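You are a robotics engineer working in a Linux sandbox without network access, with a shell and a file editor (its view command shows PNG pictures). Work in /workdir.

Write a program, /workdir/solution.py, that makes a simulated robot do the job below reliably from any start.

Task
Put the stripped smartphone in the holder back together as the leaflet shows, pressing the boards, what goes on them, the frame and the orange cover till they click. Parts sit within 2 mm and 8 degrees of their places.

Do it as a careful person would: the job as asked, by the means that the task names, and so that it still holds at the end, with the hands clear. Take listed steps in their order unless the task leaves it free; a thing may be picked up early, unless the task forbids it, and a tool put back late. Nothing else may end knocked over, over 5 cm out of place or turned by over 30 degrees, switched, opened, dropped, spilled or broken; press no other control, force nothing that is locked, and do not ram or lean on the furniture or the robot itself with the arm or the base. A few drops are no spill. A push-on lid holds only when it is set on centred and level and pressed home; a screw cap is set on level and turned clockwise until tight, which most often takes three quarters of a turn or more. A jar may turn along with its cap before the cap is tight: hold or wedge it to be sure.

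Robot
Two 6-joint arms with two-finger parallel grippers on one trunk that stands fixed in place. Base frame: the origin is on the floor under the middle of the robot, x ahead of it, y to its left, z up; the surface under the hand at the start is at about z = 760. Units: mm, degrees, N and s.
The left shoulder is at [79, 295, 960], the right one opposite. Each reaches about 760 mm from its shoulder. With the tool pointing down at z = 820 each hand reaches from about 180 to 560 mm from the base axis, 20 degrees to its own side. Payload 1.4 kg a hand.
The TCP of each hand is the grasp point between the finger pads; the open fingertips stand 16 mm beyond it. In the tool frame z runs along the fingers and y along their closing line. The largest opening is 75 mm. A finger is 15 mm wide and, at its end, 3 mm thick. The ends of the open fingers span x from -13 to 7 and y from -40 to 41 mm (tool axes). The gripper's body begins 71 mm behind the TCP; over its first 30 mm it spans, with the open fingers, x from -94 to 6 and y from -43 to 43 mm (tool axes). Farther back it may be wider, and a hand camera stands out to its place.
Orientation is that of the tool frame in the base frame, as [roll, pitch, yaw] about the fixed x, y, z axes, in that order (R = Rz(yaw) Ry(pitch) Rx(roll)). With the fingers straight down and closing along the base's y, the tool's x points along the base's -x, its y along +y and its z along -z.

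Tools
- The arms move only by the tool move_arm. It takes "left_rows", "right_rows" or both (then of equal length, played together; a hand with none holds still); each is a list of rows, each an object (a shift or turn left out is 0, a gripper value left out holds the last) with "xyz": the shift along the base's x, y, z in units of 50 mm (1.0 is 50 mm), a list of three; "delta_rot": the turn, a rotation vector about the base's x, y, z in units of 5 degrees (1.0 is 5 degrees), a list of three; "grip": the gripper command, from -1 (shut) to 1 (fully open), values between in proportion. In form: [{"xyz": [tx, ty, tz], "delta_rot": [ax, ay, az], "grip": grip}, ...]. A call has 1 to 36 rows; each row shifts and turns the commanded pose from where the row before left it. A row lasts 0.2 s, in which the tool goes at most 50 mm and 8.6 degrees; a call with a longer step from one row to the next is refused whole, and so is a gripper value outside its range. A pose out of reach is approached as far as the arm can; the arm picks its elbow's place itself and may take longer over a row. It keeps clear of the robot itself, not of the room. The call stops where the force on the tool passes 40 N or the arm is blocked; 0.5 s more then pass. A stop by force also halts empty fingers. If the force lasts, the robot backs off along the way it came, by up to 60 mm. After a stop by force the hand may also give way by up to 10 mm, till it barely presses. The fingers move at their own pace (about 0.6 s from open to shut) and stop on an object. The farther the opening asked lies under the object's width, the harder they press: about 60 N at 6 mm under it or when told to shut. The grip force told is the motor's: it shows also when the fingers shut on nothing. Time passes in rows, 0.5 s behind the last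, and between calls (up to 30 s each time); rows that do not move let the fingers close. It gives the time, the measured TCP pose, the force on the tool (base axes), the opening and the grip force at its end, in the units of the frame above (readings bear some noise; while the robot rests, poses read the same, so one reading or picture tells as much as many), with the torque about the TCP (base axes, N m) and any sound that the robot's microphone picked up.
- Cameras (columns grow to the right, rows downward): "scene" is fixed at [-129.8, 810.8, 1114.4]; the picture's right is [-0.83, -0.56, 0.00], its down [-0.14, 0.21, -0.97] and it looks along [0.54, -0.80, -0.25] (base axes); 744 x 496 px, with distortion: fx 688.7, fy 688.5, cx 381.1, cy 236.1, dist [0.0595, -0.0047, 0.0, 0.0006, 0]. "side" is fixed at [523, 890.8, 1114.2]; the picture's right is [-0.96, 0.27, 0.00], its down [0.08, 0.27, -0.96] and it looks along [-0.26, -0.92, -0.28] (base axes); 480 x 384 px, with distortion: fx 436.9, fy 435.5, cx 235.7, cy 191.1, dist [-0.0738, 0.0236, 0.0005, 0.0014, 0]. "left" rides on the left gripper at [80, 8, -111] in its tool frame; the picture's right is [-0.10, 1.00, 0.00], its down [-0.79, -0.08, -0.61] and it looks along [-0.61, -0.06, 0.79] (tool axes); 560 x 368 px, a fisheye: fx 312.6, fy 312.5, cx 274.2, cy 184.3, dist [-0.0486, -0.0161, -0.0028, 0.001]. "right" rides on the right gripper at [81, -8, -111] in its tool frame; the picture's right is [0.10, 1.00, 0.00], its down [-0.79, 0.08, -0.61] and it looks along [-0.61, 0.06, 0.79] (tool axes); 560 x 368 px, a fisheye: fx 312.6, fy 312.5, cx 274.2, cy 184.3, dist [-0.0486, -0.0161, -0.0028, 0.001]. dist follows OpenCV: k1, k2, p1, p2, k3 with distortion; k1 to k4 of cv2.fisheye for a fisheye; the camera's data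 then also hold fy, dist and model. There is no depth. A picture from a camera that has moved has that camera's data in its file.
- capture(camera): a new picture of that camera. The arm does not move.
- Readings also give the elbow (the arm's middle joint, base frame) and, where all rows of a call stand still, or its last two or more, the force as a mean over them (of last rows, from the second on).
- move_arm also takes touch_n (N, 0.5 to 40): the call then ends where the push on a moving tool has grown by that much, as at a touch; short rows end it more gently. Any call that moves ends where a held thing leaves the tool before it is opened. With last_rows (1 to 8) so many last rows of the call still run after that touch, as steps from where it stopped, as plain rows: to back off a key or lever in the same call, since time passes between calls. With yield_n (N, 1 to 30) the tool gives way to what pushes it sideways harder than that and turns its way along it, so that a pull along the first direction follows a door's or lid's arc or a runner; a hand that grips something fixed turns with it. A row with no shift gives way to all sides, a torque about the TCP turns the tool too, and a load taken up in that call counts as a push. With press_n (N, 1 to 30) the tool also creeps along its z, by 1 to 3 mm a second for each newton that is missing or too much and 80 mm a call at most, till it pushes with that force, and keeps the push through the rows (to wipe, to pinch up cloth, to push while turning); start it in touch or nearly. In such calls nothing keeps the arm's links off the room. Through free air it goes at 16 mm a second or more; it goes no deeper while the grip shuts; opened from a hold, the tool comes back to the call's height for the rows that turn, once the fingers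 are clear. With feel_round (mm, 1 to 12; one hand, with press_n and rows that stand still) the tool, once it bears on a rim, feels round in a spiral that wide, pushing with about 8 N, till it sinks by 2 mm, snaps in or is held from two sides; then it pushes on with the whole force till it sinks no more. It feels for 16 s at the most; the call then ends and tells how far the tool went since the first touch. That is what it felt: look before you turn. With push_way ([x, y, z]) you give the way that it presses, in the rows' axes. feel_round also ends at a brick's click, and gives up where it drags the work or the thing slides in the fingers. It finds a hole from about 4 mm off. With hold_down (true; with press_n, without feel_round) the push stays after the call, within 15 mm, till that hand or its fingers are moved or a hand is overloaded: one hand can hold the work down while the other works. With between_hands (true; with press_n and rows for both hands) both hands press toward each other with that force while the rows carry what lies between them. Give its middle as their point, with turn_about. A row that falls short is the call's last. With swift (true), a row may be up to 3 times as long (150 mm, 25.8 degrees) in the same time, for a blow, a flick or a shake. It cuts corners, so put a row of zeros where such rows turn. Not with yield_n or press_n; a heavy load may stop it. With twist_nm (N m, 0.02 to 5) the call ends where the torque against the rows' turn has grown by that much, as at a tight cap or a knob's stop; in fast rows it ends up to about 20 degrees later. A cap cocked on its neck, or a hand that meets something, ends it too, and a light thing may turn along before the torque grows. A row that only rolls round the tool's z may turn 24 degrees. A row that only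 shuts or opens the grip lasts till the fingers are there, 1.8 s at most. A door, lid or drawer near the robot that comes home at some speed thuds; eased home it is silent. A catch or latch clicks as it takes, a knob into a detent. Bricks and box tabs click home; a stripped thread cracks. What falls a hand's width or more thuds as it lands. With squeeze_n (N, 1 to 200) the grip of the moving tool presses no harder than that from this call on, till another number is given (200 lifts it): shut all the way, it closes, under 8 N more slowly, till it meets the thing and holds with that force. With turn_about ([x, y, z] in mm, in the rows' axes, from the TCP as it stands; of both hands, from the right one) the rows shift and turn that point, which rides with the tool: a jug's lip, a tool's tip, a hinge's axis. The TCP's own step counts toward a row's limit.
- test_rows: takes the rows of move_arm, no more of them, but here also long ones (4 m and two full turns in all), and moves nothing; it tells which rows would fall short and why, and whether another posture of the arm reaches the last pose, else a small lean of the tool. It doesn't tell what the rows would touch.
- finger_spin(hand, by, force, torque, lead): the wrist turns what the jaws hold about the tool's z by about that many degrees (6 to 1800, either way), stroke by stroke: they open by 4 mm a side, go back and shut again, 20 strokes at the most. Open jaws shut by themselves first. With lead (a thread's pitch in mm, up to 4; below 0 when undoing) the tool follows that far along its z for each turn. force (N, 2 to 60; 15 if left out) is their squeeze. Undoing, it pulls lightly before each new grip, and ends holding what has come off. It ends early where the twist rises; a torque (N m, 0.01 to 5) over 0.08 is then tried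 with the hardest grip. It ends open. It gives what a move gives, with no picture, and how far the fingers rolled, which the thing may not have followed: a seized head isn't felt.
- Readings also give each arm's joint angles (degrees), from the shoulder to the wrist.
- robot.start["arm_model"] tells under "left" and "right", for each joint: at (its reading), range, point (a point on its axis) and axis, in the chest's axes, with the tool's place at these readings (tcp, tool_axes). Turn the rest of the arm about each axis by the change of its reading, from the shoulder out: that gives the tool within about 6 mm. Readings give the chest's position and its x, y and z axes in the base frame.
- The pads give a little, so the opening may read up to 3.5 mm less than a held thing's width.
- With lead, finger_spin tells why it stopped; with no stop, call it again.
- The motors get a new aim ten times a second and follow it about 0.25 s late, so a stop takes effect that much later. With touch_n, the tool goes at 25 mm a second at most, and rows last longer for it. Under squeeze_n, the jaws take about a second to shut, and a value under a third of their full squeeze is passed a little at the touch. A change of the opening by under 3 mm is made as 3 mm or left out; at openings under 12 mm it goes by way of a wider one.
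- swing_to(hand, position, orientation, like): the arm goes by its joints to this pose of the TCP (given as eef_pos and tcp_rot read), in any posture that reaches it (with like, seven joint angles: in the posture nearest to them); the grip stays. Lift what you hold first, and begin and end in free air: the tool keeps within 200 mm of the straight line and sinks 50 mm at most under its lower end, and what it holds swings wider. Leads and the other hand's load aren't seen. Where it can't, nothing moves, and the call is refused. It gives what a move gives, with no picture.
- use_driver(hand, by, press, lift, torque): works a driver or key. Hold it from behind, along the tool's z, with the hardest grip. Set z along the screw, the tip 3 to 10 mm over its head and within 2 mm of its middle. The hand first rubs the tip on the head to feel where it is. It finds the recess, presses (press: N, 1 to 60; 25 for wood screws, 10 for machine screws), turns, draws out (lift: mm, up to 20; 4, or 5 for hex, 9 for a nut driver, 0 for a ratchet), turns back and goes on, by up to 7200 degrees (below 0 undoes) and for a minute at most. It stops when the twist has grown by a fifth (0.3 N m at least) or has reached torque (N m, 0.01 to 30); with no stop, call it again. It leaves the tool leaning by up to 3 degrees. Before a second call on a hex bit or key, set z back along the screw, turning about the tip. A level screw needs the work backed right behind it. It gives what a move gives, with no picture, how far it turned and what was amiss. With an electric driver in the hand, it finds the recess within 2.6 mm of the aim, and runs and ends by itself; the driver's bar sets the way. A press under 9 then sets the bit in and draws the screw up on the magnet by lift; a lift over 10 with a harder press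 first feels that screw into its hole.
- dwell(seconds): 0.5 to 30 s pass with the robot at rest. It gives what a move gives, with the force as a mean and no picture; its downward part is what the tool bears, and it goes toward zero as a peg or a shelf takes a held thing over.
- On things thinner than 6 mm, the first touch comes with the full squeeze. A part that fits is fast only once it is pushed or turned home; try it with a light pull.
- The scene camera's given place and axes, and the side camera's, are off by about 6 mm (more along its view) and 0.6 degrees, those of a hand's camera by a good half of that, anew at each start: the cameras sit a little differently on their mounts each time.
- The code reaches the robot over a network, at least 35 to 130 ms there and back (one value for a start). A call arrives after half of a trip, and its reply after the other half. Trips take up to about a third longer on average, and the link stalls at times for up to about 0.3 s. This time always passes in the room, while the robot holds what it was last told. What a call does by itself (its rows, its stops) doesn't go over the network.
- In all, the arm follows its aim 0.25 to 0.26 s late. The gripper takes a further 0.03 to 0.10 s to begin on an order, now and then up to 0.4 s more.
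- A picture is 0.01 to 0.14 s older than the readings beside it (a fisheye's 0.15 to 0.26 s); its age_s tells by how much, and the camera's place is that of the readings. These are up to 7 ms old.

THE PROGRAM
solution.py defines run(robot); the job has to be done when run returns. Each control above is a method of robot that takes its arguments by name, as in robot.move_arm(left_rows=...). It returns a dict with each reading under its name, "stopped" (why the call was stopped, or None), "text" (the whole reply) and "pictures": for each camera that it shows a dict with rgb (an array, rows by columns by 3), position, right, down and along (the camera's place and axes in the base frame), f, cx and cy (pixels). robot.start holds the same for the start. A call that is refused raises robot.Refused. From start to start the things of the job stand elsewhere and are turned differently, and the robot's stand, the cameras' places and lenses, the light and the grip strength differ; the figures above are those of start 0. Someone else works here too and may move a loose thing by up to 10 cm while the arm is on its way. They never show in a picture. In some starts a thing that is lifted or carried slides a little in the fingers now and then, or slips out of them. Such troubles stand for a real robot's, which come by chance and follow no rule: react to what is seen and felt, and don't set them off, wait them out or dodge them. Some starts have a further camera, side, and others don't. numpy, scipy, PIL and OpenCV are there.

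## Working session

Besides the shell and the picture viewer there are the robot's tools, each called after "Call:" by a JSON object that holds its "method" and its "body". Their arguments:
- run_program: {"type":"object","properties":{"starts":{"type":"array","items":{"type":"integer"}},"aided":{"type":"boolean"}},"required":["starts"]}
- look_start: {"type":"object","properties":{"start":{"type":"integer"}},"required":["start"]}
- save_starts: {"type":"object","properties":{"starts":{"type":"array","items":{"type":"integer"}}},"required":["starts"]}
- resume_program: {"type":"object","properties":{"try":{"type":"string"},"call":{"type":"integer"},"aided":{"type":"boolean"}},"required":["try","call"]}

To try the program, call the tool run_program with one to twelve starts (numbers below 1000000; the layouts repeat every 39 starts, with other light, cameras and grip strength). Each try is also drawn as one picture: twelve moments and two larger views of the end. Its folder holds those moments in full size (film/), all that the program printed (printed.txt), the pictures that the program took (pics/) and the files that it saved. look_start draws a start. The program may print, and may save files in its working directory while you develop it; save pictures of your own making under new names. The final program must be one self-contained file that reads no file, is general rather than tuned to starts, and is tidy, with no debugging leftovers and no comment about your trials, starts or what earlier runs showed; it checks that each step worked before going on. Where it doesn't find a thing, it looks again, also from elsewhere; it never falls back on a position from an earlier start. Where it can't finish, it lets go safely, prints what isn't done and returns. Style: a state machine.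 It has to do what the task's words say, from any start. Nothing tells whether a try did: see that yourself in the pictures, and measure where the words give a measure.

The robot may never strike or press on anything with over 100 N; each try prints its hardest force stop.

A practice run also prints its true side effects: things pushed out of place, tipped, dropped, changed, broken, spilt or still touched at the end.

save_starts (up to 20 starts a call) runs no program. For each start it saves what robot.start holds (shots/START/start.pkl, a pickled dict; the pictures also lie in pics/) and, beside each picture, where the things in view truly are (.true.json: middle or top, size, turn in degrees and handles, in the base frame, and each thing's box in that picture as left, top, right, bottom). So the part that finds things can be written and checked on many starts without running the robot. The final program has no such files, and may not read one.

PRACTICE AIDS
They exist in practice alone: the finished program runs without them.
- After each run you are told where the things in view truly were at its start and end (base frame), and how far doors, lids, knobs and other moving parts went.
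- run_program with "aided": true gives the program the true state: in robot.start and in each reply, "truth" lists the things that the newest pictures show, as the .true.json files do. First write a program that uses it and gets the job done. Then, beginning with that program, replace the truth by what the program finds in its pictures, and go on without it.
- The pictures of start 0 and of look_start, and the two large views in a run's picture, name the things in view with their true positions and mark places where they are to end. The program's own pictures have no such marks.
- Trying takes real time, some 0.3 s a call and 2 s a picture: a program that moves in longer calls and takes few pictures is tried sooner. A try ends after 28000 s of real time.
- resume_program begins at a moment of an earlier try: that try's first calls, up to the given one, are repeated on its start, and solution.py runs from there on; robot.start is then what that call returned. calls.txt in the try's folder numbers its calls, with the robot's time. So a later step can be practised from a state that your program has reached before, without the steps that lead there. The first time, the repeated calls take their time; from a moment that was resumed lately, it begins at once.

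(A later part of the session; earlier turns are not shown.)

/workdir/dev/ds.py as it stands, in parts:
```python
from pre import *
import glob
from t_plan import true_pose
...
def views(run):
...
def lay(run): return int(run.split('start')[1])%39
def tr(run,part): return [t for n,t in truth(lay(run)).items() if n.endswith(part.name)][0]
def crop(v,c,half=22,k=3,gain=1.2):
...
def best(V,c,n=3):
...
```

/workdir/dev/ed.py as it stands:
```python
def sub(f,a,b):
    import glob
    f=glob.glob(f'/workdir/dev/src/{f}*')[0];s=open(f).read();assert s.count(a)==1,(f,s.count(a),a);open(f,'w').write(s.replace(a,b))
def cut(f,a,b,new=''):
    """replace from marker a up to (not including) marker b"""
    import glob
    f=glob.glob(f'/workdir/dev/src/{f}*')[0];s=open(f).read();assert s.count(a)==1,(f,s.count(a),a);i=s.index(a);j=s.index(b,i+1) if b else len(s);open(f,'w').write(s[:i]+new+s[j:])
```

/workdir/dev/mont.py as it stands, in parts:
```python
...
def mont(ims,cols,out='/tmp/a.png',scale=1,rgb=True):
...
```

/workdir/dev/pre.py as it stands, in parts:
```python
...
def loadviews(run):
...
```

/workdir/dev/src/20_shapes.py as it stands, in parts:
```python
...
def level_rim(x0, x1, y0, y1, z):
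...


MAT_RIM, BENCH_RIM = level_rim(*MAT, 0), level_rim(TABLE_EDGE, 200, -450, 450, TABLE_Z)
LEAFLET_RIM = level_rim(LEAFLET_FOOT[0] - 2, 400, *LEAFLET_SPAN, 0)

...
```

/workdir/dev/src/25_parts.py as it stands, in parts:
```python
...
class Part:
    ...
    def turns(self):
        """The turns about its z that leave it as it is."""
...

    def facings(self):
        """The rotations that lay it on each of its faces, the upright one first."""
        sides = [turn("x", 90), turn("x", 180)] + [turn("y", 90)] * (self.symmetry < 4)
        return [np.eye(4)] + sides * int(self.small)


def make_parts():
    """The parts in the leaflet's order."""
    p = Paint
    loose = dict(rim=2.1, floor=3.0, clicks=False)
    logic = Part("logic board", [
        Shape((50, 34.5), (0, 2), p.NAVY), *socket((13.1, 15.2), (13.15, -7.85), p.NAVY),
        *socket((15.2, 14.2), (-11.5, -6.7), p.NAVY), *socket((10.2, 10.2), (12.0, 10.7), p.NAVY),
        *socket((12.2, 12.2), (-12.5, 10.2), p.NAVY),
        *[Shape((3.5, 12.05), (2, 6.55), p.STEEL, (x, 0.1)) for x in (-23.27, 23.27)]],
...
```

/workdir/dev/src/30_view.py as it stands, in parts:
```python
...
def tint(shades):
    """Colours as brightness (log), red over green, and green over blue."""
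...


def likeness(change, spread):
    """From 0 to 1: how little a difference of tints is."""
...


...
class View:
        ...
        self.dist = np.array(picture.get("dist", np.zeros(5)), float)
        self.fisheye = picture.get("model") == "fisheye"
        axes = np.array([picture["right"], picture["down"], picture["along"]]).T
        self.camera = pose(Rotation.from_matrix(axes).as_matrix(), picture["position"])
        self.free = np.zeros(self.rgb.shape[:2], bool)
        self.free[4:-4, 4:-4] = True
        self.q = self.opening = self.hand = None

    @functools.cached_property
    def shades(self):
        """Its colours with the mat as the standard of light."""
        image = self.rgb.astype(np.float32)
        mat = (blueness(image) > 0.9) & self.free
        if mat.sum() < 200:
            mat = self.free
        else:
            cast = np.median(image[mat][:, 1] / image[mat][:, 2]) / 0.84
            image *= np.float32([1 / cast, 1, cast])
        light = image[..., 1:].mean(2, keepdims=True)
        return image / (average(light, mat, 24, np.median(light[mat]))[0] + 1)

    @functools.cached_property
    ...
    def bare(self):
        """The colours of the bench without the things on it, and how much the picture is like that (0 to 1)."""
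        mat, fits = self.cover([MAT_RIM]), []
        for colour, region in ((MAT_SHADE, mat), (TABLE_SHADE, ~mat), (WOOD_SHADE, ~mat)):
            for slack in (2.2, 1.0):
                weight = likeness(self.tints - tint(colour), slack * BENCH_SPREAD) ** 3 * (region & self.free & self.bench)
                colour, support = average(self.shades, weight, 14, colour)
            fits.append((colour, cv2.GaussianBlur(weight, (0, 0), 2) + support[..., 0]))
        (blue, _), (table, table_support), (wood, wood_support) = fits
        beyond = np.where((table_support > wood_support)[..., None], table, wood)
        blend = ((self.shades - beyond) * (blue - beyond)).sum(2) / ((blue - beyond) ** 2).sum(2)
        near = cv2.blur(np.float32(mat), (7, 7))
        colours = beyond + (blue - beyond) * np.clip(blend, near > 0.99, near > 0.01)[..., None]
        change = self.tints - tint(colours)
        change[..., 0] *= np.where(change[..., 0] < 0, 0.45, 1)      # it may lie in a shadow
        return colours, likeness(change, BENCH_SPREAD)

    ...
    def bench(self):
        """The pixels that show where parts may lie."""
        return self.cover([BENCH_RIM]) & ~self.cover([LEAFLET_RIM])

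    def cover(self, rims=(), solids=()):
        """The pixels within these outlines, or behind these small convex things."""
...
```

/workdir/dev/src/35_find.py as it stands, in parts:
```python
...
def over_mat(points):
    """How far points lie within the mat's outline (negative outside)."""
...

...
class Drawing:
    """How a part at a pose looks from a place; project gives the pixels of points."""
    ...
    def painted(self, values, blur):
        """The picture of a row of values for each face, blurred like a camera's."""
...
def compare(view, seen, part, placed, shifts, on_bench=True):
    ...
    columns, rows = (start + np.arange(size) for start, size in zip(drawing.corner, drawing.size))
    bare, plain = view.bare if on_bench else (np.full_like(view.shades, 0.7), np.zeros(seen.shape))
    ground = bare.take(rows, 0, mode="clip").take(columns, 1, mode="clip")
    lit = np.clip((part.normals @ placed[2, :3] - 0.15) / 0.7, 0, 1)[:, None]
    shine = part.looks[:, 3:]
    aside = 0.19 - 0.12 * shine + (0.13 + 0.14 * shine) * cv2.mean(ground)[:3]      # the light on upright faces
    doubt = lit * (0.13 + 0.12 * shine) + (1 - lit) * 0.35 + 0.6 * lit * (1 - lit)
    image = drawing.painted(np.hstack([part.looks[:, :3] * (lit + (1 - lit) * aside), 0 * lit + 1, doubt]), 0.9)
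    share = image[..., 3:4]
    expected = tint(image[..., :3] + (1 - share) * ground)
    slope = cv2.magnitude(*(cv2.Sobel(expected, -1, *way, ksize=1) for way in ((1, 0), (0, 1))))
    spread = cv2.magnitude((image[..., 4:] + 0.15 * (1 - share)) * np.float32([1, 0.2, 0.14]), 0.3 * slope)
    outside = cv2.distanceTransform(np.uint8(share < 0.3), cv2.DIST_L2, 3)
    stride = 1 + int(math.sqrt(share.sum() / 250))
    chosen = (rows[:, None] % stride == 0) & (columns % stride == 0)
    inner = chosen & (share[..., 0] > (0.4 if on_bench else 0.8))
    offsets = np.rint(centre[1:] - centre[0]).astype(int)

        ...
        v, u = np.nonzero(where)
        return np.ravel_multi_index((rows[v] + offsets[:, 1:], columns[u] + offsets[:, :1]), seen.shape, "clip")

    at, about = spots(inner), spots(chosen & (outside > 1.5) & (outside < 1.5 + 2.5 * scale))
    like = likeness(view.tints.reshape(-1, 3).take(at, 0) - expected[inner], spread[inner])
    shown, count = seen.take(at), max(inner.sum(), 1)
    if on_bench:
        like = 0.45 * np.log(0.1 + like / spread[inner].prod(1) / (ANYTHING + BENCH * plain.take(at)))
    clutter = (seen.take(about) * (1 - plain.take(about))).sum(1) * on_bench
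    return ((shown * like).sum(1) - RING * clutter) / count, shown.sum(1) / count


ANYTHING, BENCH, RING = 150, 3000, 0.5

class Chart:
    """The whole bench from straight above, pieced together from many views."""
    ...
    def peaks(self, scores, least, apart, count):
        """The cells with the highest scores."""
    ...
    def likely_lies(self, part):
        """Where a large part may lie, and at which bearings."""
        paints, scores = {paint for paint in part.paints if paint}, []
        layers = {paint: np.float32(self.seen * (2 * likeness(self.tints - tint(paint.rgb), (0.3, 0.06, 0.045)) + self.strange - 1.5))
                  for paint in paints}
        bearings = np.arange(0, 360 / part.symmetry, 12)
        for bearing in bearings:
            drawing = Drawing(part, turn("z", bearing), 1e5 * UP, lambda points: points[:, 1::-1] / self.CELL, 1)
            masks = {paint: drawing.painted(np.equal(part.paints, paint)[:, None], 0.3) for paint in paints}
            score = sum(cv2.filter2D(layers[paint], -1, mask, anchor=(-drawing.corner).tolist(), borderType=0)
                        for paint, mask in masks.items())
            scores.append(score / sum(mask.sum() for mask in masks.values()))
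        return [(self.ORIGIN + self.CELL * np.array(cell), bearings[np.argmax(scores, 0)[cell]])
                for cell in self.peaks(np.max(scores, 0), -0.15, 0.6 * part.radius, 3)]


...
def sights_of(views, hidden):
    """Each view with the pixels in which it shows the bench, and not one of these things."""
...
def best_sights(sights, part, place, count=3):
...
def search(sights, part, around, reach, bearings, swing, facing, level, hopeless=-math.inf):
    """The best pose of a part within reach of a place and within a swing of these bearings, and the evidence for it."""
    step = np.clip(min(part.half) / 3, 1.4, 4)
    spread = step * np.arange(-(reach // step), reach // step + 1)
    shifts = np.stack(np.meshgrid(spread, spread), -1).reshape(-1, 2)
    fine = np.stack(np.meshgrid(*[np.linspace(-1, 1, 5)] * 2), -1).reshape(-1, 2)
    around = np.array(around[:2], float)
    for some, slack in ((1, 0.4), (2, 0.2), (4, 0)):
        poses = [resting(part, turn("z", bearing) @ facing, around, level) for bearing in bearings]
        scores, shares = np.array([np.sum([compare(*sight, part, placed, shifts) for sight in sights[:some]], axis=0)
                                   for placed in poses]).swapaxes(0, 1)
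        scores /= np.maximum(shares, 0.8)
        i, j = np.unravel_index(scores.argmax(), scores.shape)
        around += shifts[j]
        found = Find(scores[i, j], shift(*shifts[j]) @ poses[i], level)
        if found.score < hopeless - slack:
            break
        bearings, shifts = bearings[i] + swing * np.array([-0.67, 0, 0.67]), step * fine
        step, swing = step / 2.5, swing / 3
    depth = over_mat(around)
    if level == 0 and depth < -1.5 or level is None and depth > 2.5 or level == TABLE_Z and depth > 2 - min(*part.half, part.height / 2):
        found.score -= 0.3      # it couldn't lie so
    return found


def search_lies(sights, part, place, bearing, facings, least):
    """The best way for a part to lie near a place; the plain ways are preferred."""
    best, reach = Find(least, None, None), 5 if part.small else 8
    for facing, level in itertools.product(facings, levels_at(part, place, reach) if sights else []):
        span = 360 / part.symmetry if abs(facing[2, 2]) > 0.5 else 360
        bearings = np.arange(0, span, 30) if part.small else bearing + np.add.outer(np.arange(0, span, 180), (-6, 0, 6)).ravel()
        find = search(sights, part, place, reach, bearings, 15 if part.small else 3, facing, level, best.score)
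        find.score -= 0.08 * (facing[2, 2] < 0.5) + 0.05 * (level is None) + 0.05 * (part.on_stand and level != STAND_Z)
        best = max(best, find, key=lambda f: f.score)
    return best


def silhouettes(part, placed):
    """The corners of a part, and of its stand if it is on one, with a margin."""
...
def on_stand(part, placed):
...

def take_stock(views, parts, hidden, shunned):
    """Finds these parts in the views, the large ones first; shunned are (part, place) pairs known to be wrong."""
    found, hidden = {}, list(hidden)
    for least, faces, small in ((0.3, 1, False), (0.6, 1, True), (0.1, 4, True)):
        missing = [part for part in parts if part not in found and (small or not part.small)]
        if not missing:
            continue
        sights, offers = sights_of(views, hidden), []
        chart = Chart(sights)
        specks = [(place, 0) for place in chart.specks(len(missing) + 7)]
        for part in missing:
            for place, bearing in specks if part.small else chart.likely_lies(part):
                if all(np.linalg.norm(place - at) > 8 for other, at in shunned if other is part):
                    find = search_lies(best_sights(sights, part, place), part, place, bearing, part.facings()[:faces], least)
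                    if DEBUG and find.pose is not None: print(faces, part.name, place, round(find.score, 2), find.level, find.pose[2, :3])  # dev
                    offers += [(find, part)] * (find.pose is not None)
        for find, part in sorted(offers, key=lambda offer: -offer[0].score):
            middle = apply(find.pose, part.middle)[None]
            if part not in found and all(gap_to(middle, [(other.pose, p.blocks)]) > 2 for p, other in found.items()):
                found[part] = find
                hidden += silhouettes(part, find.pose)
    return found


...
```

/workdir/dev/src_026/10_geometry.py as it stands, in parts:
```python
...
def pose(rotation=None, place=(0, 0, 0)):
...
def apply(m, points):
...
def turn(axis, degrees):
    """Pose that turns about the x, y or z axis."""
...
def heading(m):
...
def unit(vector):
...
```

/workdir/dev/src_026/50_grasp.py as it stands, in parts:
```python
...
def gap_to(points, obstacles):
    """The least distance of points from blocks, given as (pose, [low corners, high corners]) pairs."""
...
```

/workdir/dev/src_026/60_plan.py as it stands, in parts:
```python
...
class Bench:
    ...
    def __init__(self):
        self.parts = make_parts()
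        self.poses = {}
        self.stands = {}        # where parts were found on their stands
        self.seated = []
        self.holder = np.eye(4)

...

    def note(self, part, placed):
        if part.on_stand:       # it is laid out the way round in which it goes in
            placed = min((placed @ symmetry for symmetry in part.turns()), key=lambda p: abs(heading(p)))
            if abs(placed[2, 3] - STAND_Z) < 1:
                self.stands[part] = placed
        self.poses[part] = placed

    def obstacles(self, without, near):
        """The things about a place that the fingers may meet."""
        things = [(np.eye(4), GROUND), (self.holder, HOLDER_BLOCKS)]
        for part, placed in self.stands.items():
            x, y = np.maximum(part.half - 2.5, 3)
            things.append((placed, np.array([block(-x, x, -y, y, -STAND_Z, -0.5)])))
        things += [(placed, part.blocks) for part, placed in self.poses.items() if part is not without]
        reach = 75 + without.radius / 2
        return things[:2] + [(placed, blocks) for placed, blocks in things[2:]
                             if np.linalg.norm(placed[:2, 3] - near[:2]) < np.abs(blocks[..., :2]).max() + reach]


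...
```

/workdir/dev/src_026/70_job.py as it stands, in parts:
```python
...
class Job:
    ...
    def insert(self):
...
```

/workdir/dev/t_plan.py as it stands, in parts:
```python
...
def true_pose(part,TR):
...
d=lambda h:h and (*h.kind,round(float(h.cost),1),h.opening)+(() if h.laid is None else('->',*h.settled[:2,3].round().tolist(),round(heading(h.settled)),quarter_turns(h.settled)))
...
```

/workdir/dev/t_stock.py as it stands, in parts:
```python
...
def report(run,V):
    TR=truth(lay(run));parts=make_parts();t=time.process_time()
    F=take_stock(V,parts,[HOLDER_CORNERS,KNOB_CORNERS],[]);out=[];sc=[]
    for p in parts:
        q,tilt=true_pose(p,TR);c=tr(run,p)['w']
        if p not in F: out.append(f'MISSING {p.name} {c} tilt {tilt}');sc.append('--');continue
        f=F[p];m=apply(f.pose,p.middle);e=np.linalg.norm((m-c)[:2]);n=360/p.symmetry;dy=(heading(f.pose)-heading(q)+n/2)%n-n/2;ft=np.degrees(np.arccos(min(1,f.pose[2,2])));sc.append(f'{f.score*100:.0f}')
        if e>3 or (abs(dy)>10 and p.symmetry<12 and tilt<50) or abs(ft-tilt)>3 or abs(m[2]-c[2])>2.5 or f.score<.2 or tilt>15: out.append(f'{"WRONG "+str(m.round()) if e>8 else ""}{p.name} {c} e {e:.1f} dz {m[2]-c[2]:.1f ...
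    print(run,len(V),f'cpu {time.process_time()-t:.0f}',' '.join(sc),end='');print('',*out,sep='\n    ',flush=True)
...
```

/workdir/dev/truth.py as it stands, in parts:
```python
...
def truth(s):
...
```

```bash
cd /workdir/dev; cat > /tmp/e.py <<'E'
import sys; sys.path.insert(0,'/workdir/dev')
from ed import *
cut('60','    def note(self','    def obstacles','''    def note(self, part, placed):
        if part.on_stand:       # it is laid out the way round in which it goes in, which may not show
            last = self.headings[part]
            placed = min((placed @ symmetry for symmetry in part.turns()), key=lambda p: abs(heading(turn("z", -last) @ p)))
            self.headings[part] = heading(placed)
        if on_stand(part, placed):
            self.stands[part] = placed
        self.poses[part] = placed

''')
sub('60','''        self.seated = []
''','''        self.headings = Counter()
        self.seated = []
''')
cut('60','        for part, placed in self.stands.items():','        things += [(placed, part.blocks)','''        things += [(placed, part.stand[None]) for part, placed in self.stands.items()]
''')
sub('20','''LEAFLET_RIM = level_rim(LEAFLET_FOOT[0] - 2, 400, *LEAFLET_SPAN, 0)''','''LEAFLET_RIM = level_rim(LEAFLET_FOOT[0] - 2, 400, LEAFLET_SPAN[0] - 4, LEAFLET_SPAN[1] + 4, 0)
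LEAFLET_FACE = LEAFLET_RIM + (LEAFLET_RIM[:, :1] - LEAFLET_FOOT[0]) * [-0.5, 0, 0.866]''')
sub('30','self.cover([LEAFLET_RIM])','self.cover([LEAFLET_RIM, LEAFLET_FACE])')
cut('35','        for bearing in bearings:\n            drawing','        return [(self.ORIGIN','''        for bearing in bearings:
            drawing = Drawing(part, turn("z", bearing), 1e5 * UP, lambda points: points[:, 1::-1] / self.CELL, 4)
            masks = [drawing.painted(np.equal(part.paints, paint)[:, None], 0.3) for paint in paints]
            outside = cv2.distanceTransform(np.uint8(sum(masks) < 0.3), cv2.DIST_L2, 3)
            score = sum(cv2.filter2D(layer, -1, mask, anchor=(-drawing.corner).tolist(), borderType=cv2.BORDER_CONSTANT)
                        for layer, mask in zip(layers, masks + [np.float32((outside > 1.5) & (outside < 3.5))]))
            scores.append(score / np.sum(masks))
''')
cut('35','        paints, scores = {','        bearings = np.arange(0, 360 /','''        paints, scores = {paint for paint in part.paints if paint}, []
        layers = [np.float32(self.seen * (2 * likeness(self.tints - tint(paint.rgb), (0.3, 0.06, 0.045)) + self.strange - 1.5))
                  for paint in paints] + [-0.5 * self.strange]
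''')
sub('35','self.peaks(np.max(scores, 0), -0.15, 0.6 * part.radius, 3)','self.peaks(np.max(scores, 0), -0.3, 0.7 * part.radius, 3)')
cut('35','        span = 360 / part.symmetry if abs','        best = max(best, find','''        span = 360 / part.symmetry if abs(facing[2, 2]) > 0.5 else 360
        bearings, swing = (np.arange(0, span, 30), 15) if part.small else (bearing + np.array([-6, 0, 6]), 3)
        find = search(sights, part, place, reach, bearings, swing, facing, level, best.score)
        find.score -= 0.15 * (facing[2, 2] < 0.5) + 0.08 * (level is None)
        if part.on_stand:
            find.score -= 0.1 * (level != STAND_Z) + 0.15 * (part.symmetry == 1 and abs(heading(find.pose)) > 90)
''')
cut('25','    def facings(self):','def make_parts','''    def facings(self, odd):
        """The rotations that lay it upright either way round or, for a small part and if odd ones are wanted, on any face."""
        if not self.small:
            return [np.eye(4)] + [turn("z", 180)] * (self.symmetry == 1)
        return [np.eye(4)] + ([turn("x", 90), turn("x", 180)] + [turn("y", 90)] * (self.symmetry < 4)) * odd


''')
sub('35','part.facings()[:faces]','part.facings(odd)')
sub('35','for least, faces, small in ((0.3, 1, False), (0.6, 1, True), (0.1, 4, True)):','for least, small, odd in ((0.6, False, False), (0.45, True, False), (0.1, True, True)):')
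sub('35','print(faces, part','print(odd, part')
sub('35','''((0.6, False, False)''','''((0.6, False, False)''')
E
python /tmp/e.py; sed -i 's/or f.score<.2 or tilt>15/or f.score<.3 or tilt>15/; s/abs(dy)>10/abs(dy)>16/' t_stock.py; (python t_stock.py '026*' > /tmp/o1 2>&1 & python t_stock.py '024*' > /tmp/o2 2>&1; wait); cat /tmp/o1 /tmp/o2
```

```text
026_start11 12 cpu 27 54 75 95 82 59 59 134 84 24 40 109 154 80 100 119 127
    shield can [-150.  135.    9.] e 0.6 dz -0.3 dy -90 tilt 0/0 sc 0.84
    wide camera [-204.  211.   -1.] e 1.1 dz 0.0 dy -7 tilt 90/90 sc 0.24
026_start12 12 cpu 25 100 68 71 54 70 66 112 79 27 41 118 161 42 70 146 124
    wide camera [-33. 326.   3.] e 1.9 dz -0.4 dy -2 tilt 0/0 sc 0.27
    link strip [-185. -193.    0.] e 1.4 dz 2.8 dy 2 tilt 0/5 sc 0.42
    WRONG [ -66. -216.    9.]connector clip [-97. -75.   9.] e 144.5 dz -0.4 dy -68 tilt 0/0 sc 0.70
026_start14 12 cpu 25 116 -- 81 71 77 69 130 80 37 53 112 175 102 71 127 163
    MISSING selfie camera [-194.  167.    0.] tilt 44
    WRONG [ -95. -204.    9.]connector clip [-97. -75.   9.] e 129.3 dz -0.4 dy 47 tilt 0/0 sc 0.71
026_start15 12 cpu 27 75 72 90 15 76 63 112 52 58 20 98 139 66 86 133 161
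    vibration motor [-193. -178.   -1.] e 0.9 dz -0.1 dy -6 tilt 90/90 sc 0.15
    WRONG [-88. -76.   3.]main camera [ 19. 343.  -3.] e 432.3 dz 6.4 dy 20 tilt 0/0 sc 0.20
    link strip [-178.   12.    0.] e 0.8 dz 2.8 dy 0 tilt 0/5 sc 0.66
    WRONG [-86. 142.   9.]connector clip [-97. -75.   9.] e 217.1 dz -0.4 dy -85 tilt 0/0 sc 0.86
026_start18 12 cpu 23 103 78 58 -- 66 65 123 86 36 72 105 168 80 104 123 155
    MISSING vibration motor [  83. -231.   -1.] tilt 90
026_start19 12 cpu 29 96 68 91 79 73 68 130 75 35 64 102 144 100 95 93 120
    battery [  69. -218.    3.] e 2.3 dz -0.1 dy 86 tilt 0/0 sc 1.44
    rear cover [  28. -316.    4.] e 4.5 dz 1.2 dy 1 tilt 0/6 sc 1.20
026_start20 12 cpu 26 106 78 75 72 63 64 127 84 66 70 63 160 72 67 129 133
    WRONG [-100.  -76.    3.]loudspeaker [ -48. -334.    1.] e 263.4 dz 1.6 dy 25 tilt 0/30 sc 0.63
    link strip [-181.  -25.    0.] e 0.9 dz 2.8 dy 0 tilt 0/5 sc 0.72
    WRONG [ -76. -188.    9.]connector clip [-97. -75.   9.] e 115.0 dz -0.4 dy 71 tilt 0/0 sc 0.67
026_start24 12 cpu 30 31 53 86 38 82 68 129 58 55 58 100 170 59 68 145 166
    headphone module [  6. 341.  -2.] e 2.2 dz -1.1 dy 11 tilt 180/90 sc 0.31
    WRONG [-154.  159.    3.]vibration motor [ 45. 136.   3.] e 200.3 dz -0.5 dy 11 tilt 180/0 sc 0.38
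    link strip [-130.  138.    3.] e 6.2 dz -0.2 dy -0 tilt 0/0 sc 0.59
    WRONG [-108. -227.    9.]connector clip [-97. -75.   9.] e 152.2 dz -0.4 dy 24 tilt 0/0 sc 0.68
026_start26 12 cpu 25 107 64 64 81 65 65 131 88 56 27 127 173 101 104 105 149
    main camera [-60. 338.   0.] e 1.3 dz -0.1 dy 1 tilt 90/90 sc 0.27
026_start29 12 cpu 22 91 50 35 77 69 65 118 61 -- 72 105 166 91 63 101 148
    MISSING wide camera [-201.   46.   -1.] tilt 90
    WRONG [-132. -162.    9.]connector clip [-97. -75.   9.] e 94.1 dz -0.4 dy -30 tilt 0/0 sc 0.63
026_start3 12 cpu 21 97 76 95 38 80 70 123 86 46 73 65 168 90 73 137 149
    loudspeaker [-197.   29.    0.] e 0.4 dz 0.2 dy -1 tilt 21/21 sc 0.65
    WRONG [-150. -255.    9.]connector clip [-97. -75.   9.] e 188.0 dz -0.4 dy -39 tilt 0/0 sc 0.73
026_start38 12 cpu 27 95 58 -- 80 51 63 132 78 52 57 70 161 90 66 126 168
    MISSING earpiece [-208. -145.   -3.] tilt 180
    WRONG [-100.  -75.    3.]loudspeaker [  33. -323.    3.] e 281.2 dz -0.4 dy 18 tilt 0/0 sc 0.70
    WRONG [-159. -102.    9.]connector clip [-97. -75.   9.] e 67.8 dz -0.4 dy 10 tilt 0/0 sc 0.66
024_start1 12 cpu 18 103 36 49 64 79 67 134 82 61 78 91 169 94 108 110 159
    shield can [-150.  135.    9.] e 0.3 dz -0.3 dy -90 tilt 0/0 sc 0.82
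024_start10 12 cpu 20 97 80 70 76 71 68 126 75 55 59 97 156 91 103 142 150
024_start13 11 cpu 27 83 80 68 57 83 66 125 71 44 68 100 162 54 67 120 163
    sim reader [-149.   15.   10.] e 0.3 dz -1.3 dy -1 tilt 0/4 sc 1.25
    link strip [-155.   -7.    4.] e 1.5 dz -1.2 dy 1 tilt 0/32 sc 0.54
    WRONG [-172. -126.    9.]connector clip [-97. -75.   9.] e 90.3 dz -0.4 dy -46 tilt 0/0 sc 0.67
024_start17 12 cpu 30 100 92 96 71 79 54 127 77 36 70 70 166 94 107 120 158
024_start23 12 cpu 20 105 68 51 77 79 71 132 63 72 64 116 170 72 73 133 148
    WRONG [-139. -271.    9.]connector clip [-97. -75.   9.] e 200.8 dz -0.4 dy -9 tilt 0/0 sc 0.73
024_start25 12 cpu 27 103 59 82 85 70 66 116 84 26 75 94 172 79 109 134 163
    wide camera [-189. -156.    3.] e 0.4 dz -0.4 dy -1 tilt 0/0 sc 0.26
024_start27 12 cpu 28 105 84 92 86 78 66 132 76 60 35 125 173 59 70 148 110
    link strip [-178.  -20.    0.] e 1.9 dz 2.8 dy 1 tilt 0/8 sc 0.59
    WRONG [-140. -112.    9.]connector clip [-97. -75.   9.] e 56.3 dz -0.4 dy 27 tilt 0/0 sc 0.70
    rear cover [  67. -301.    2.] e 1.0 dz 3.2 dy -2 tilt 0/6 sc 1.10
024_start28 12 cpu 26 87 85 72 86 71 67 122 81 46 72 118 168 100 110 121 128
024_start4 12 cpu 24 92 68 82 68 72 69 136 71 43 65 124 160 86 62 145 161
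    WRONG [-152. -106.    9.]connector clip [-97. -75.   9.] e 62.7 dz -0.4 dy 69 tilt 0/0 sc 0.62
024_start5 12 cpu 26 75 58 69 65 71 64 103 67 48 67 80 -- 70 101 137 65
    shield can [-150.  135.    9.] e 0.3 dz -0.3 dy -87 tilt 0/0 sc 0.67
    MISSING battery [-159. -218.    3.] tilt 0
024_start8 11 cpu 28 110 74 70 74 70 59 114 85 57 65 130 166 26 96 97 141
    WRONG [106. 298.  -3.]link strip [-193.  -45.    0.] e 454.5 dz -3.2 dy -32 tilt 0/5 sc 0.26
024_start9 11 cpu 26 61 58 49 72 63 60 128 58 28 50 109 148 90 70 65 150
    wide camera [-186.  106.    3.] e 0.7 dz -0.4 dy -4 tilt 0/0 sc 0.28
    WRONG [-148. -167.    9.]connector clip [-97. -75.   9.] e 104.9 dz -0.4 dy 29 tilt 0/0 sc 0.70
    mid frame [ 60. 318.   3.] e 1.3 dz 2.2 dy -1 tilt 0/6 sc 0.65
```

```bash
cd /workdir/dev; cat > /tmp/e.py <<'E'
import sys; sys.path.insert(0,'/workdir/dev')
from ed import *
cut('35','            middle = apply(find.pose, part.middle)[None]','                found[part] = find','''            plumb = apply(find.pose, part.middle) + np.outer((-8, -4, 0, 4, 8), UP)
            if part not in found and all(gap_to(plumb, [(other.pose, p.blocks)]) > 1 for p, other in found.items()):
''')
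sub('35','150, 3000, 0.5','150, 3000, 1.0')
E
python /tmp/e.py; cat > dbg_odd.py <<'E'
from ds import *
from mont import mont
ims=[]
for a in sys.argv[1:]:
    run,n=a.split(':');V=views(run);p=[p for p in make_parts() if p.name.startswith(n)][0];c=tr(run,p)['w'];SG=sights_of(V,[HOLDER_CORNERS,KNOB_CORNERS])
    sg=best_sights(SG,p,c);f=search_lies(sg,p,c[:2],heading(true_pose(p,truth(lay(run)))[0]),p.facings(True),-1)
    ch=Chart(SG);near,far=(cv2.GaussianBlur(ch.strange,(0,0),mm/2) for mm in(2.8,8));i,j=np.rint((c[:2]-ch.ORIGIN)/2).astype(int)
    print(a,c,len(sg),round(f.score,2),f.level,f.pose is not None and (apply(f.pose,p.middle),f.pose[2,:3]),'speck',(near-.8*far)[i-2:i+3,j-2:j+3].max())
    for v,seen in (sg*3)[:3]:
        w=copy.copy(v);w.rgb=np.uint8(np.dstack([v.bare[1]*255*seen]*3));d=Drawing(p,f.pose,v.eye,v.pixels,3);im=np.zeros(v.rgb.shape)+60
        x=d.painted(p.looks[:,:3]*np.clip(p.normals@f.pose[2,:3],.3,1)[:,None]*130,.5);M=np.float32([[1,0,d.corner[0]],[0,1,d.corner[1]]]);u=copy.copy(v);u.rgb=cv2.warpAffine(x,M,(560,368))
        ims+=[crop(v,c,19,4,1.6),crop(w,c,19,4,1),crop(u,c,19,4,1)]
mont(ims,9)
E
python dbg_odd.py 026_start14:selfie 026_start18:vib 026_start29:wide 026_start38:ear 026_start11:wide 026_start15:vib 026_start24:head 026_start24:vib 026_start12:wide
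```

```text
026_start14:selfie [-194.  167.    0.] 3 -0.18 None (array([-193.39,  167.  ,    0.03]), array([ 0.46, -0.44,  0.77])) speck 0.5386889
026_start18:vib [  83. -231.   -1.] 3 -0.36 -6.0 (array([  89.89, -234.94,   -3.45]), array([0., 0., 1.])) speck 0.5437217
026_start29:wide [-201.   46.   -1.] 3 -0.09 -6.0 (array([-201.5 ,   46.33,   -1.  ]), array([0., 1., 0.])) speck 0.3921244
026_start38:ear [-208. -145.   -3.] 3 0.33 -6.0 (array([-208.56, -146.26,   -3.52]), array([ 0.,  0., -1.])) speck 0.40809843
026_start11:wide [-204.  211.   -1.] 3 0.17 -6.0 (array([-204.83,  211.5 ,   -1.  ]), array([0., 1., 0.])) speck 0.44476366
026_start15:vib [-193. -178.   -1.] 3 -0.12 -6.0 (array([-193.82, -179.15,   -1.08]), array([0., 1., 0.])) speck 0.5308732
026_start24:head [  6. 341.  -2.] 3 0.26 -6.0 (array([  8.24, 343.94,  -3.15]), array([0., 0., 1.])) speck 0.5223153
026_start24:vib [ 45. 136.   3.] 3 -0.35 0.0 (array([ 46.31, 136.49,   2.55]), array([0., 0., 1.])) speck 0.43501574
026_start12:wide [-33. 326.   3.] 3 0.21 0.0 (array([-32.5 , 327.33,   2.58]), array([0., 0., 1.])) speck 0.53784335
```

View /tmp/a.png

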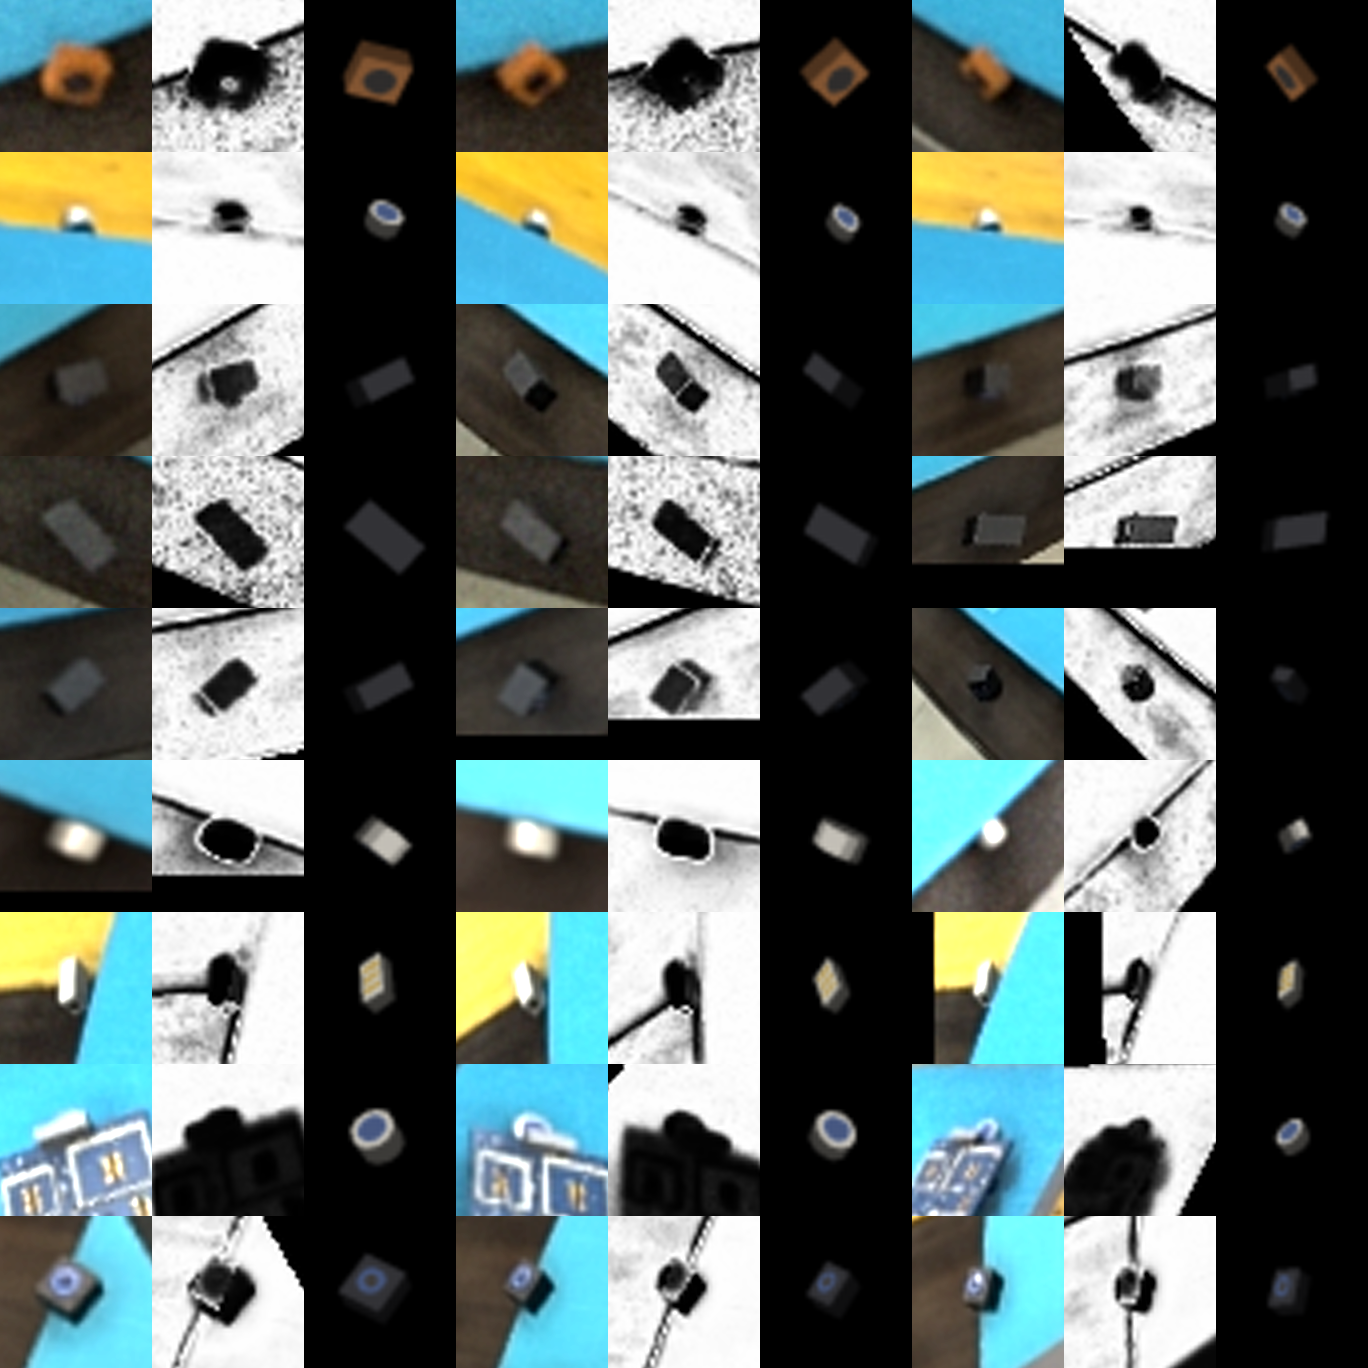

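```bash
cd /workdir/dev; cat > /tmp/e.py <<'E'
import sys; sys.path.insert(0,'/workdir/dev')
from ed import *
sub('35','''    share = image[..., 3:4]
''','''    if over_mat(apply(placed, part.corners)).max() < 1 and over_mat(middle + unit(view.eye - middle)) > over_mat(middle):
        image *= ~view.mat.take(rows, 0, mode="clip").take(columns, 1, mode="clip")[..., None]      # it lies behind the mat's edge
    share = image[..., 3:4]
''')
sub('35','''(seen.take(about) * (1 - plain.take(about))).sum(1)''','''(seen.take(about) * np.maximum(1 - 3 * plain.take(about), 0)).sum(1)''')
sub('30','''        mat, fits = self.cover([MAT_RIM]), []
''','''        mat, fits = self.mat, []
''')
sub('30','''    @functools.cached_property
    def bench(self):''','''    @functools.cached_property
    def mat(self):
        return self.cover([MAT_RIM])

    @functools.cached_property
    def bench(self):''')
sub('35','''        scores /= np.maximum(shares, 0.8)
''','''        scores /= np.maximum(shares, 0.8)
        scores += 0.1 * part.on_stand * np.cos(part.symmetry * DEG * np.array([[heading(placed)] for placed in poses]))
''')
sub('35','''        if part.on_stand:
            find.score -= 0.1 * (level != STAND_Z) + 0.15 * (part.symmetry == 1 and abs(heading(find.pose)) > 90)
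''','')
sub('35','''0.08 * (level is None)''','''0.08 * (level is None) + 0.2 * (part.on_stand and level != STAND_Z)''')
sub('25','''            return [np.eye(4)] + [turn("z", 180)] * (self.symmetry == 1)''','''            return [turn("z", angle) for angle in range(0, 360 // self.symmetry, 90 if np.ptp(self.half) < 5 else 180)]''')
sub('25','either way round or','each way round or')
sub('35','(0.1, True, True)','(-0.1, True, True)')
E
python /tmp/e.py; sed -i 's/or f.score<.3 or tilt>15/or f.score<.25 or tilt>15/; s/abs(ft-tilt)>3 or abs(m\[2\]-c\[2\])>2.5/abs(ft-tilt)>9 or abs(m[2]-c[2])>3.5/; s/if e>3 or/if e>4 or/' t_stock.py; (python t_stock.py '026*' > /tmp/o1 2>&1 & python t_stock.py '024*' > /tmp/o2 2>&1; wait); cat /tmp/o1 /tmp/o2
```

```text
026_start11 12 cpu 24 56 78 97 85 70 70 149 104 29 43 111 155 83 116 119 128
    wide camera [-204.  211.   -1.] e 1.1 dz 0.0 dy -7 tilt 90/90 sc 0.29
026_start12 12 cpu 30 103 79 73 78 84 78 124 94 31 42 120 162 43 120 144 124
026_start14 12 cpu 25 122 10 86 76 91 81 144 95 39 57 120 176 106 129 127 164
    selfie camera [-194.  167.    0.] e 0.5 dz 0.0 dy -4 tilt 40/44 sc 0.10
026_start15 12 cpu 26 81 79 93 33 90 74 127 68 60 46 101 140 68 124 136 162
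    vibration motor [-193. -178.   -1.] e 0.9 dz -0.1 dy 1 tilt 90/90 sc 0.33
026_start18 12 cpu 20 107 81 61 -2 76 78 138 105 38 75 107 169 82 119 124 157
    WRONG [-180.  296.    3.]vibration motor [  83. -231.   -1.] e 589.3 dz 3.5 dy 11 tilt 0/90 sc -0.02
026_start19 12 cpu 21 98 68 94 83 87 80 144 90 38 67 99 150 103 103 93 121
    wide camera [63. 86.  3.] e 1.7 dz -0.4 dy -18 tilt 0/0 sc 0.38
026_start20 12 cpu 19 110 87 77 73 77 75 142 99 69 75 61 161 74 117 129 134
    WRONG [-100.  -76.    3.]loudspeaker [ -48. -334.    1.] e 263.4 dz 1.6 dy 25 tilt 0/30 sc 0.61
026_start24 12 cpu 28 37 55 89 47 95 80 142 63 58 61 103 171 58 110 146 167
    headphone module [  6. 341.  -2.] e 2.2 dz -1.1 dy 28 tilt 180/90 sc 0.37
    WRONG [-154.  158.    3.]vibration motor [ 45. 136.   3.] e 199.9 dz -0.5 dy 11 tilt 180/0 sc 0.47
    link strip [-130.  138.    3.] e 6.2 dz -0.2 dy -0 tilt 0/0 sc 0.58
026_start26 12 cpu 23 111 73 70 91 80 77 146 104 60 36 129 174 104 120 104 150
    main camera [-60. 338.   0.] e 1.3 dz -0.0 dy -2 tilt 90/90 sc 0.36
026_start29 12 cpu 21 96 55 37 80 82 77 132 72 -- 76 110 167 94 101 101 149
    MISSING wide camera [-201.   46.   -1.] tilt 90
026_start3 12 cpu 23 98 80 97 41 94 83 139 101 51 77 69 169 95 119 138 150
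    loudspeaker [-197.   29.    0.] e 0.4 dz 0.2 dy -4 tilt 21/21 sc 0.69
026_start38 12 cpu 20 98 57 12 85 65 75 141 93 56 61 70 162 94 119 128 169
    WRONG [  32. -323.    2.]earpiece [-208. -145.   -3.] e 298.2 dz 5.5 dy -73 tilt 180/180 sc 0.12
    WRONG [-100.  -75.    3.]loudspeaker [  33. -323.    3.] e 281.2 dz -0.4 dy 18 tilt 0/0 sc 0.70
024_start1 12 cpu 20 109 39 52 68 93 79 149 102 65 82 95 171 102 125 110 160
024_start10 12 cpu 22 100 83 71 80 85 79 140 89 57 62 98 155 96 119 143 151
024_start13 11 cpu 28 90 84 70 62 96 78 135 86 45 71 101 163 52 112 119 166
    link strip [-155.   -7.    4.] e 1.8 dz -1.2 dy 1 tilt 0/32 sc 0.52
024_start17 12 cpu 23 106 97 100 76 94 65 141 90 41 73 78 167 101 122 120 158
024_start23 12 cpu 18 109 71 55 80 93 83 146 79 76 68 118 171 77 126 137 150
024_start25 12 cpu 21 106 62 85 91 83 79 133 101 33 78 100 174 85 124 134 164
024_start27 12 cpu 22 108 88 95 91 92 78 147 91 66 37 128 174 68 128 149 106
    rear cover [  67. -301.    2.] e 7.1 dz 3.2 dy -2 tilt 0/6 sc 1.06
024_start28 12 cpu 23 96 89 74 90 86 79 136 97 41 76 120 170 103 126 121 129
024_start4 12 cpu 24 101 76 85 70 86 81 151 87 46 68 126 161 93 125 147 162
024_start5 12 cpu 24 77 63 67 68 87 75 119 83 58 70 83 11 74 117 137 66
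    battery [-159. -218.    3.] e 0.8 dz -0.1 dy -1 tilt 0/0 sc 0.11
024_start8 11 cpu 23 114 78 73 77 80 68 129 100 60 68 134 167 20 114 97 142
    WRONG [106. 298.  -3.]link strip [-193.  -45.    0.] e 454.5 dz -3.2 dy -33 tilt 0/5 sc 0.20
024_start9 11 cpu 21 62 61 51 81 73 70 142 74 34 52 111 148 96 109 64 151
```

```bash
cd /workdir/dev; cat > /tmp/e.py <<'E'
import sys; sys.path.insert(0,'/workdir/dev')
from ed import *
sub('35','np.outer((-8, -4, 0, 4, 8), UP)','np.outer(np.arange(-9, 10), UP)')
sub('35','def take_stock(views, parts, hidden, shunned):','def take_stock(views, parts, hidden, shunned, lowest):')
sub('35','(-0.1, True, True)','(lowest, True, True)')
E
python /tmp/e.py; sed -i 's/KNOB_CORNERS\],\[\])/KNOB_CORNERS],[],-0.4)/' t_stock.py
cat > t_close.py <<'E'
"""scores of all parts at the place of a part in its first close view"""
from ds import *
parts=make_parts();R=[]
for r in sorted(glob.glob('../runs/02[456]*'))[int(sys.argv[1])::2]:
    run=r.split('/')[-1];TR=truth(lay(run));done=set()
    for v in loadviews(run):
        n=v.tag[1]
        if n is None or n in done or v.held is not None: continue
        done.add(n);p=[p for p in parts if p.name==n][0];c=tr(run,p)['w']
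        if not p.small or np.linalg.norm(v.eye-c)>220: continue
        hid=[s for o in parts if o is not p for s in silhouettes(o,true_pose(o,TR)[0])]
        sg=best_sights(sights_of([v],[HOLDER_CORNERS,KNOB_CORNERS]+hid),p,c)
        sc={o.name[:4]:search_lies(sg,o,c[:2],0,o.facings(True),-.2) for o in parts if o.small};t=sc.pop(n[:4]);b=max(sc,key=lambda k:sc[k].score)
        print(run[2:].replace('_start','/'),n[:4],f'{t.score:.2f}',t.pose is not None and f'{t.pose[2,2]:.1f}',b,f'{sc[b].score:.2f}',end=' | ',flush=True)
E
(timeout 500 python t_close.py 0 > /tmp/o1 2>&1 & timeout 500 python t_close.py 1 > /tmp/o2 2>&1; wait); cat /tmp/o1 /tmp/o2 | tr '|' '\n' | sort -k2,2 -k3,3n | awk '{printf "%s; ", $0} NR%3==0{print ""}'
```

```text
 ;  6/38 earp -0.20 0.0 head -0.20 ;  6/3 earp 0.73 1.0 head -0.20 ; 
 5/1 earp 0.76 1.0 shie -0.08 ;  6/18 earp 0.78 1.0 head -0.20 ;  6/15 earp 0.79 1.0 head -0.20 ; 
 4/1 earp 0.80 1.0 shie -0.10 ;  4/10 earp 0.80 1.0 head -0.20 ;  6/24 earp 0.84 1.0 head -0.20 ; 
 4/17 earp 1.13 1.0 head -0.20 ;  6/3 head 0.23 1.0 sim  0.12 ;  6/15 head 0.83 1.0 loud 0.23 ; 
 6/24 head 0.87 0.0 main 0.24 ;  4/23 head 1.08 1.0 loud 0.25 ;  4/4 head 1.12 1.0 sim  0.41 ; 
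 5/4 head 1.17 1.0 main 0.37 ;  5/17 head 1.19 1.0 main 0.37 ;  6/14 head 1.20 1.0 main 0.39 ; 
4/1 head 1.20 1.0 main 0.50 ;  4/17 head 1.23 1.0 main 0.38 ;  6/18 head 1.27 1.0 main 0.54 ; 
 6/38 head 1.31 1.0 main 0.45 ;  4/13 loud 1.35 1.0 head 0.49 ;  4/8 main -0.20 False head -0.20 ; 
 4/28 main 0.52 1.0 wide 0.33 ;  6/26 main 0.78 0.0 head 1.25 ;  6/14 self -0.14 1.0 head -0.20 ; 
 6/38 self 0.68 1.0 shie -0.06 ;  6/18 self 0.73 1.0 loud 0.17 ;  6/3 self 0.78 1.0 main -0.13 ; 
 4/5 self 0.80 1.0 loud -0.08 ;  4/23 self 0.82 1.0 main -0.17 ;  6/24 self 0.85 1.0 head -0.20 ; 
 4/4 self 0.88 1.0 main -0.19 ;  5/9 self 1.01 1.0 loud -0.00 ;  4/9 self 1.02 1.0 loud 0.02 ; 
 6/15 self 1.08 1.0 loud 0.15 ;  6/11 shie 0.54 1.0 head -0.20 ;  6/20 shie 0.69 1.0 head -0.20 ; 
 4/27 shie 0.79 1.0 self -0.08 ;  6/12 shie 0.85 1.0 sim  -0.17 ;  6/26 shie 0.85 1.0 self -0.17 ; 
 4/25 shie 0.86 1.0 head -0.20 ;  6/29 shie 0.86 1.0 head -0.20 ;  6/19 shie 0.93 1.0 sim  -0.14 ; 
 6/12 sim  0.36 1.0 head 0.07 ;  6/11 sim  1.21 1.0 loud 0.12 ;  6/19 sim  1.21 1.0 loud 0.17 ; 
 4/8 sim  1.26 1.0 head 0.13 ;  5/27 sim  1.29 1.0 head 0.23 ;  6/29 sim  1.29 1.0 head 0.25 ; 
 6/20 sim  1.32 1.0 head 0.21 ;  6/26 sim  1.37 1.0 head 0.22 ;  4/27 sim  1.41 1.0 head 0.23 ; 
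 6/24 vibr -0.20 False head -0.20 ;  6/18 vibr 0.18 0.0 head 0.04 ;  4/9 vibr 0.37 1.0 wide -0.08 ; 
 5/5 vibr 0.49 1.0 head -0.17 ;  4/5 vibr 0.52 1.0 wide -0.16 ;  6/15 vibr 0.61 0.0 head 1.06 ; 
 4/10 vibr 0.62 1.0 wide -0.08 ;  4/28 wide 0.44 1.0 earp -0.19 ;  4/25 wide 0.47 1.0 vibr -0.13 ; 
 6/26 wide 0.61 1.0 earp -0.13 ;  6/19 wide 0.69 1.0 earp 0.15 ;  6/12 wide 0.72 1.0 earp 0.14 ; 
 6/29 wide 0.84 0.0 earp 0.71 ;  6/11 wide 0.86 0.0 earp 0.84 ; 
```

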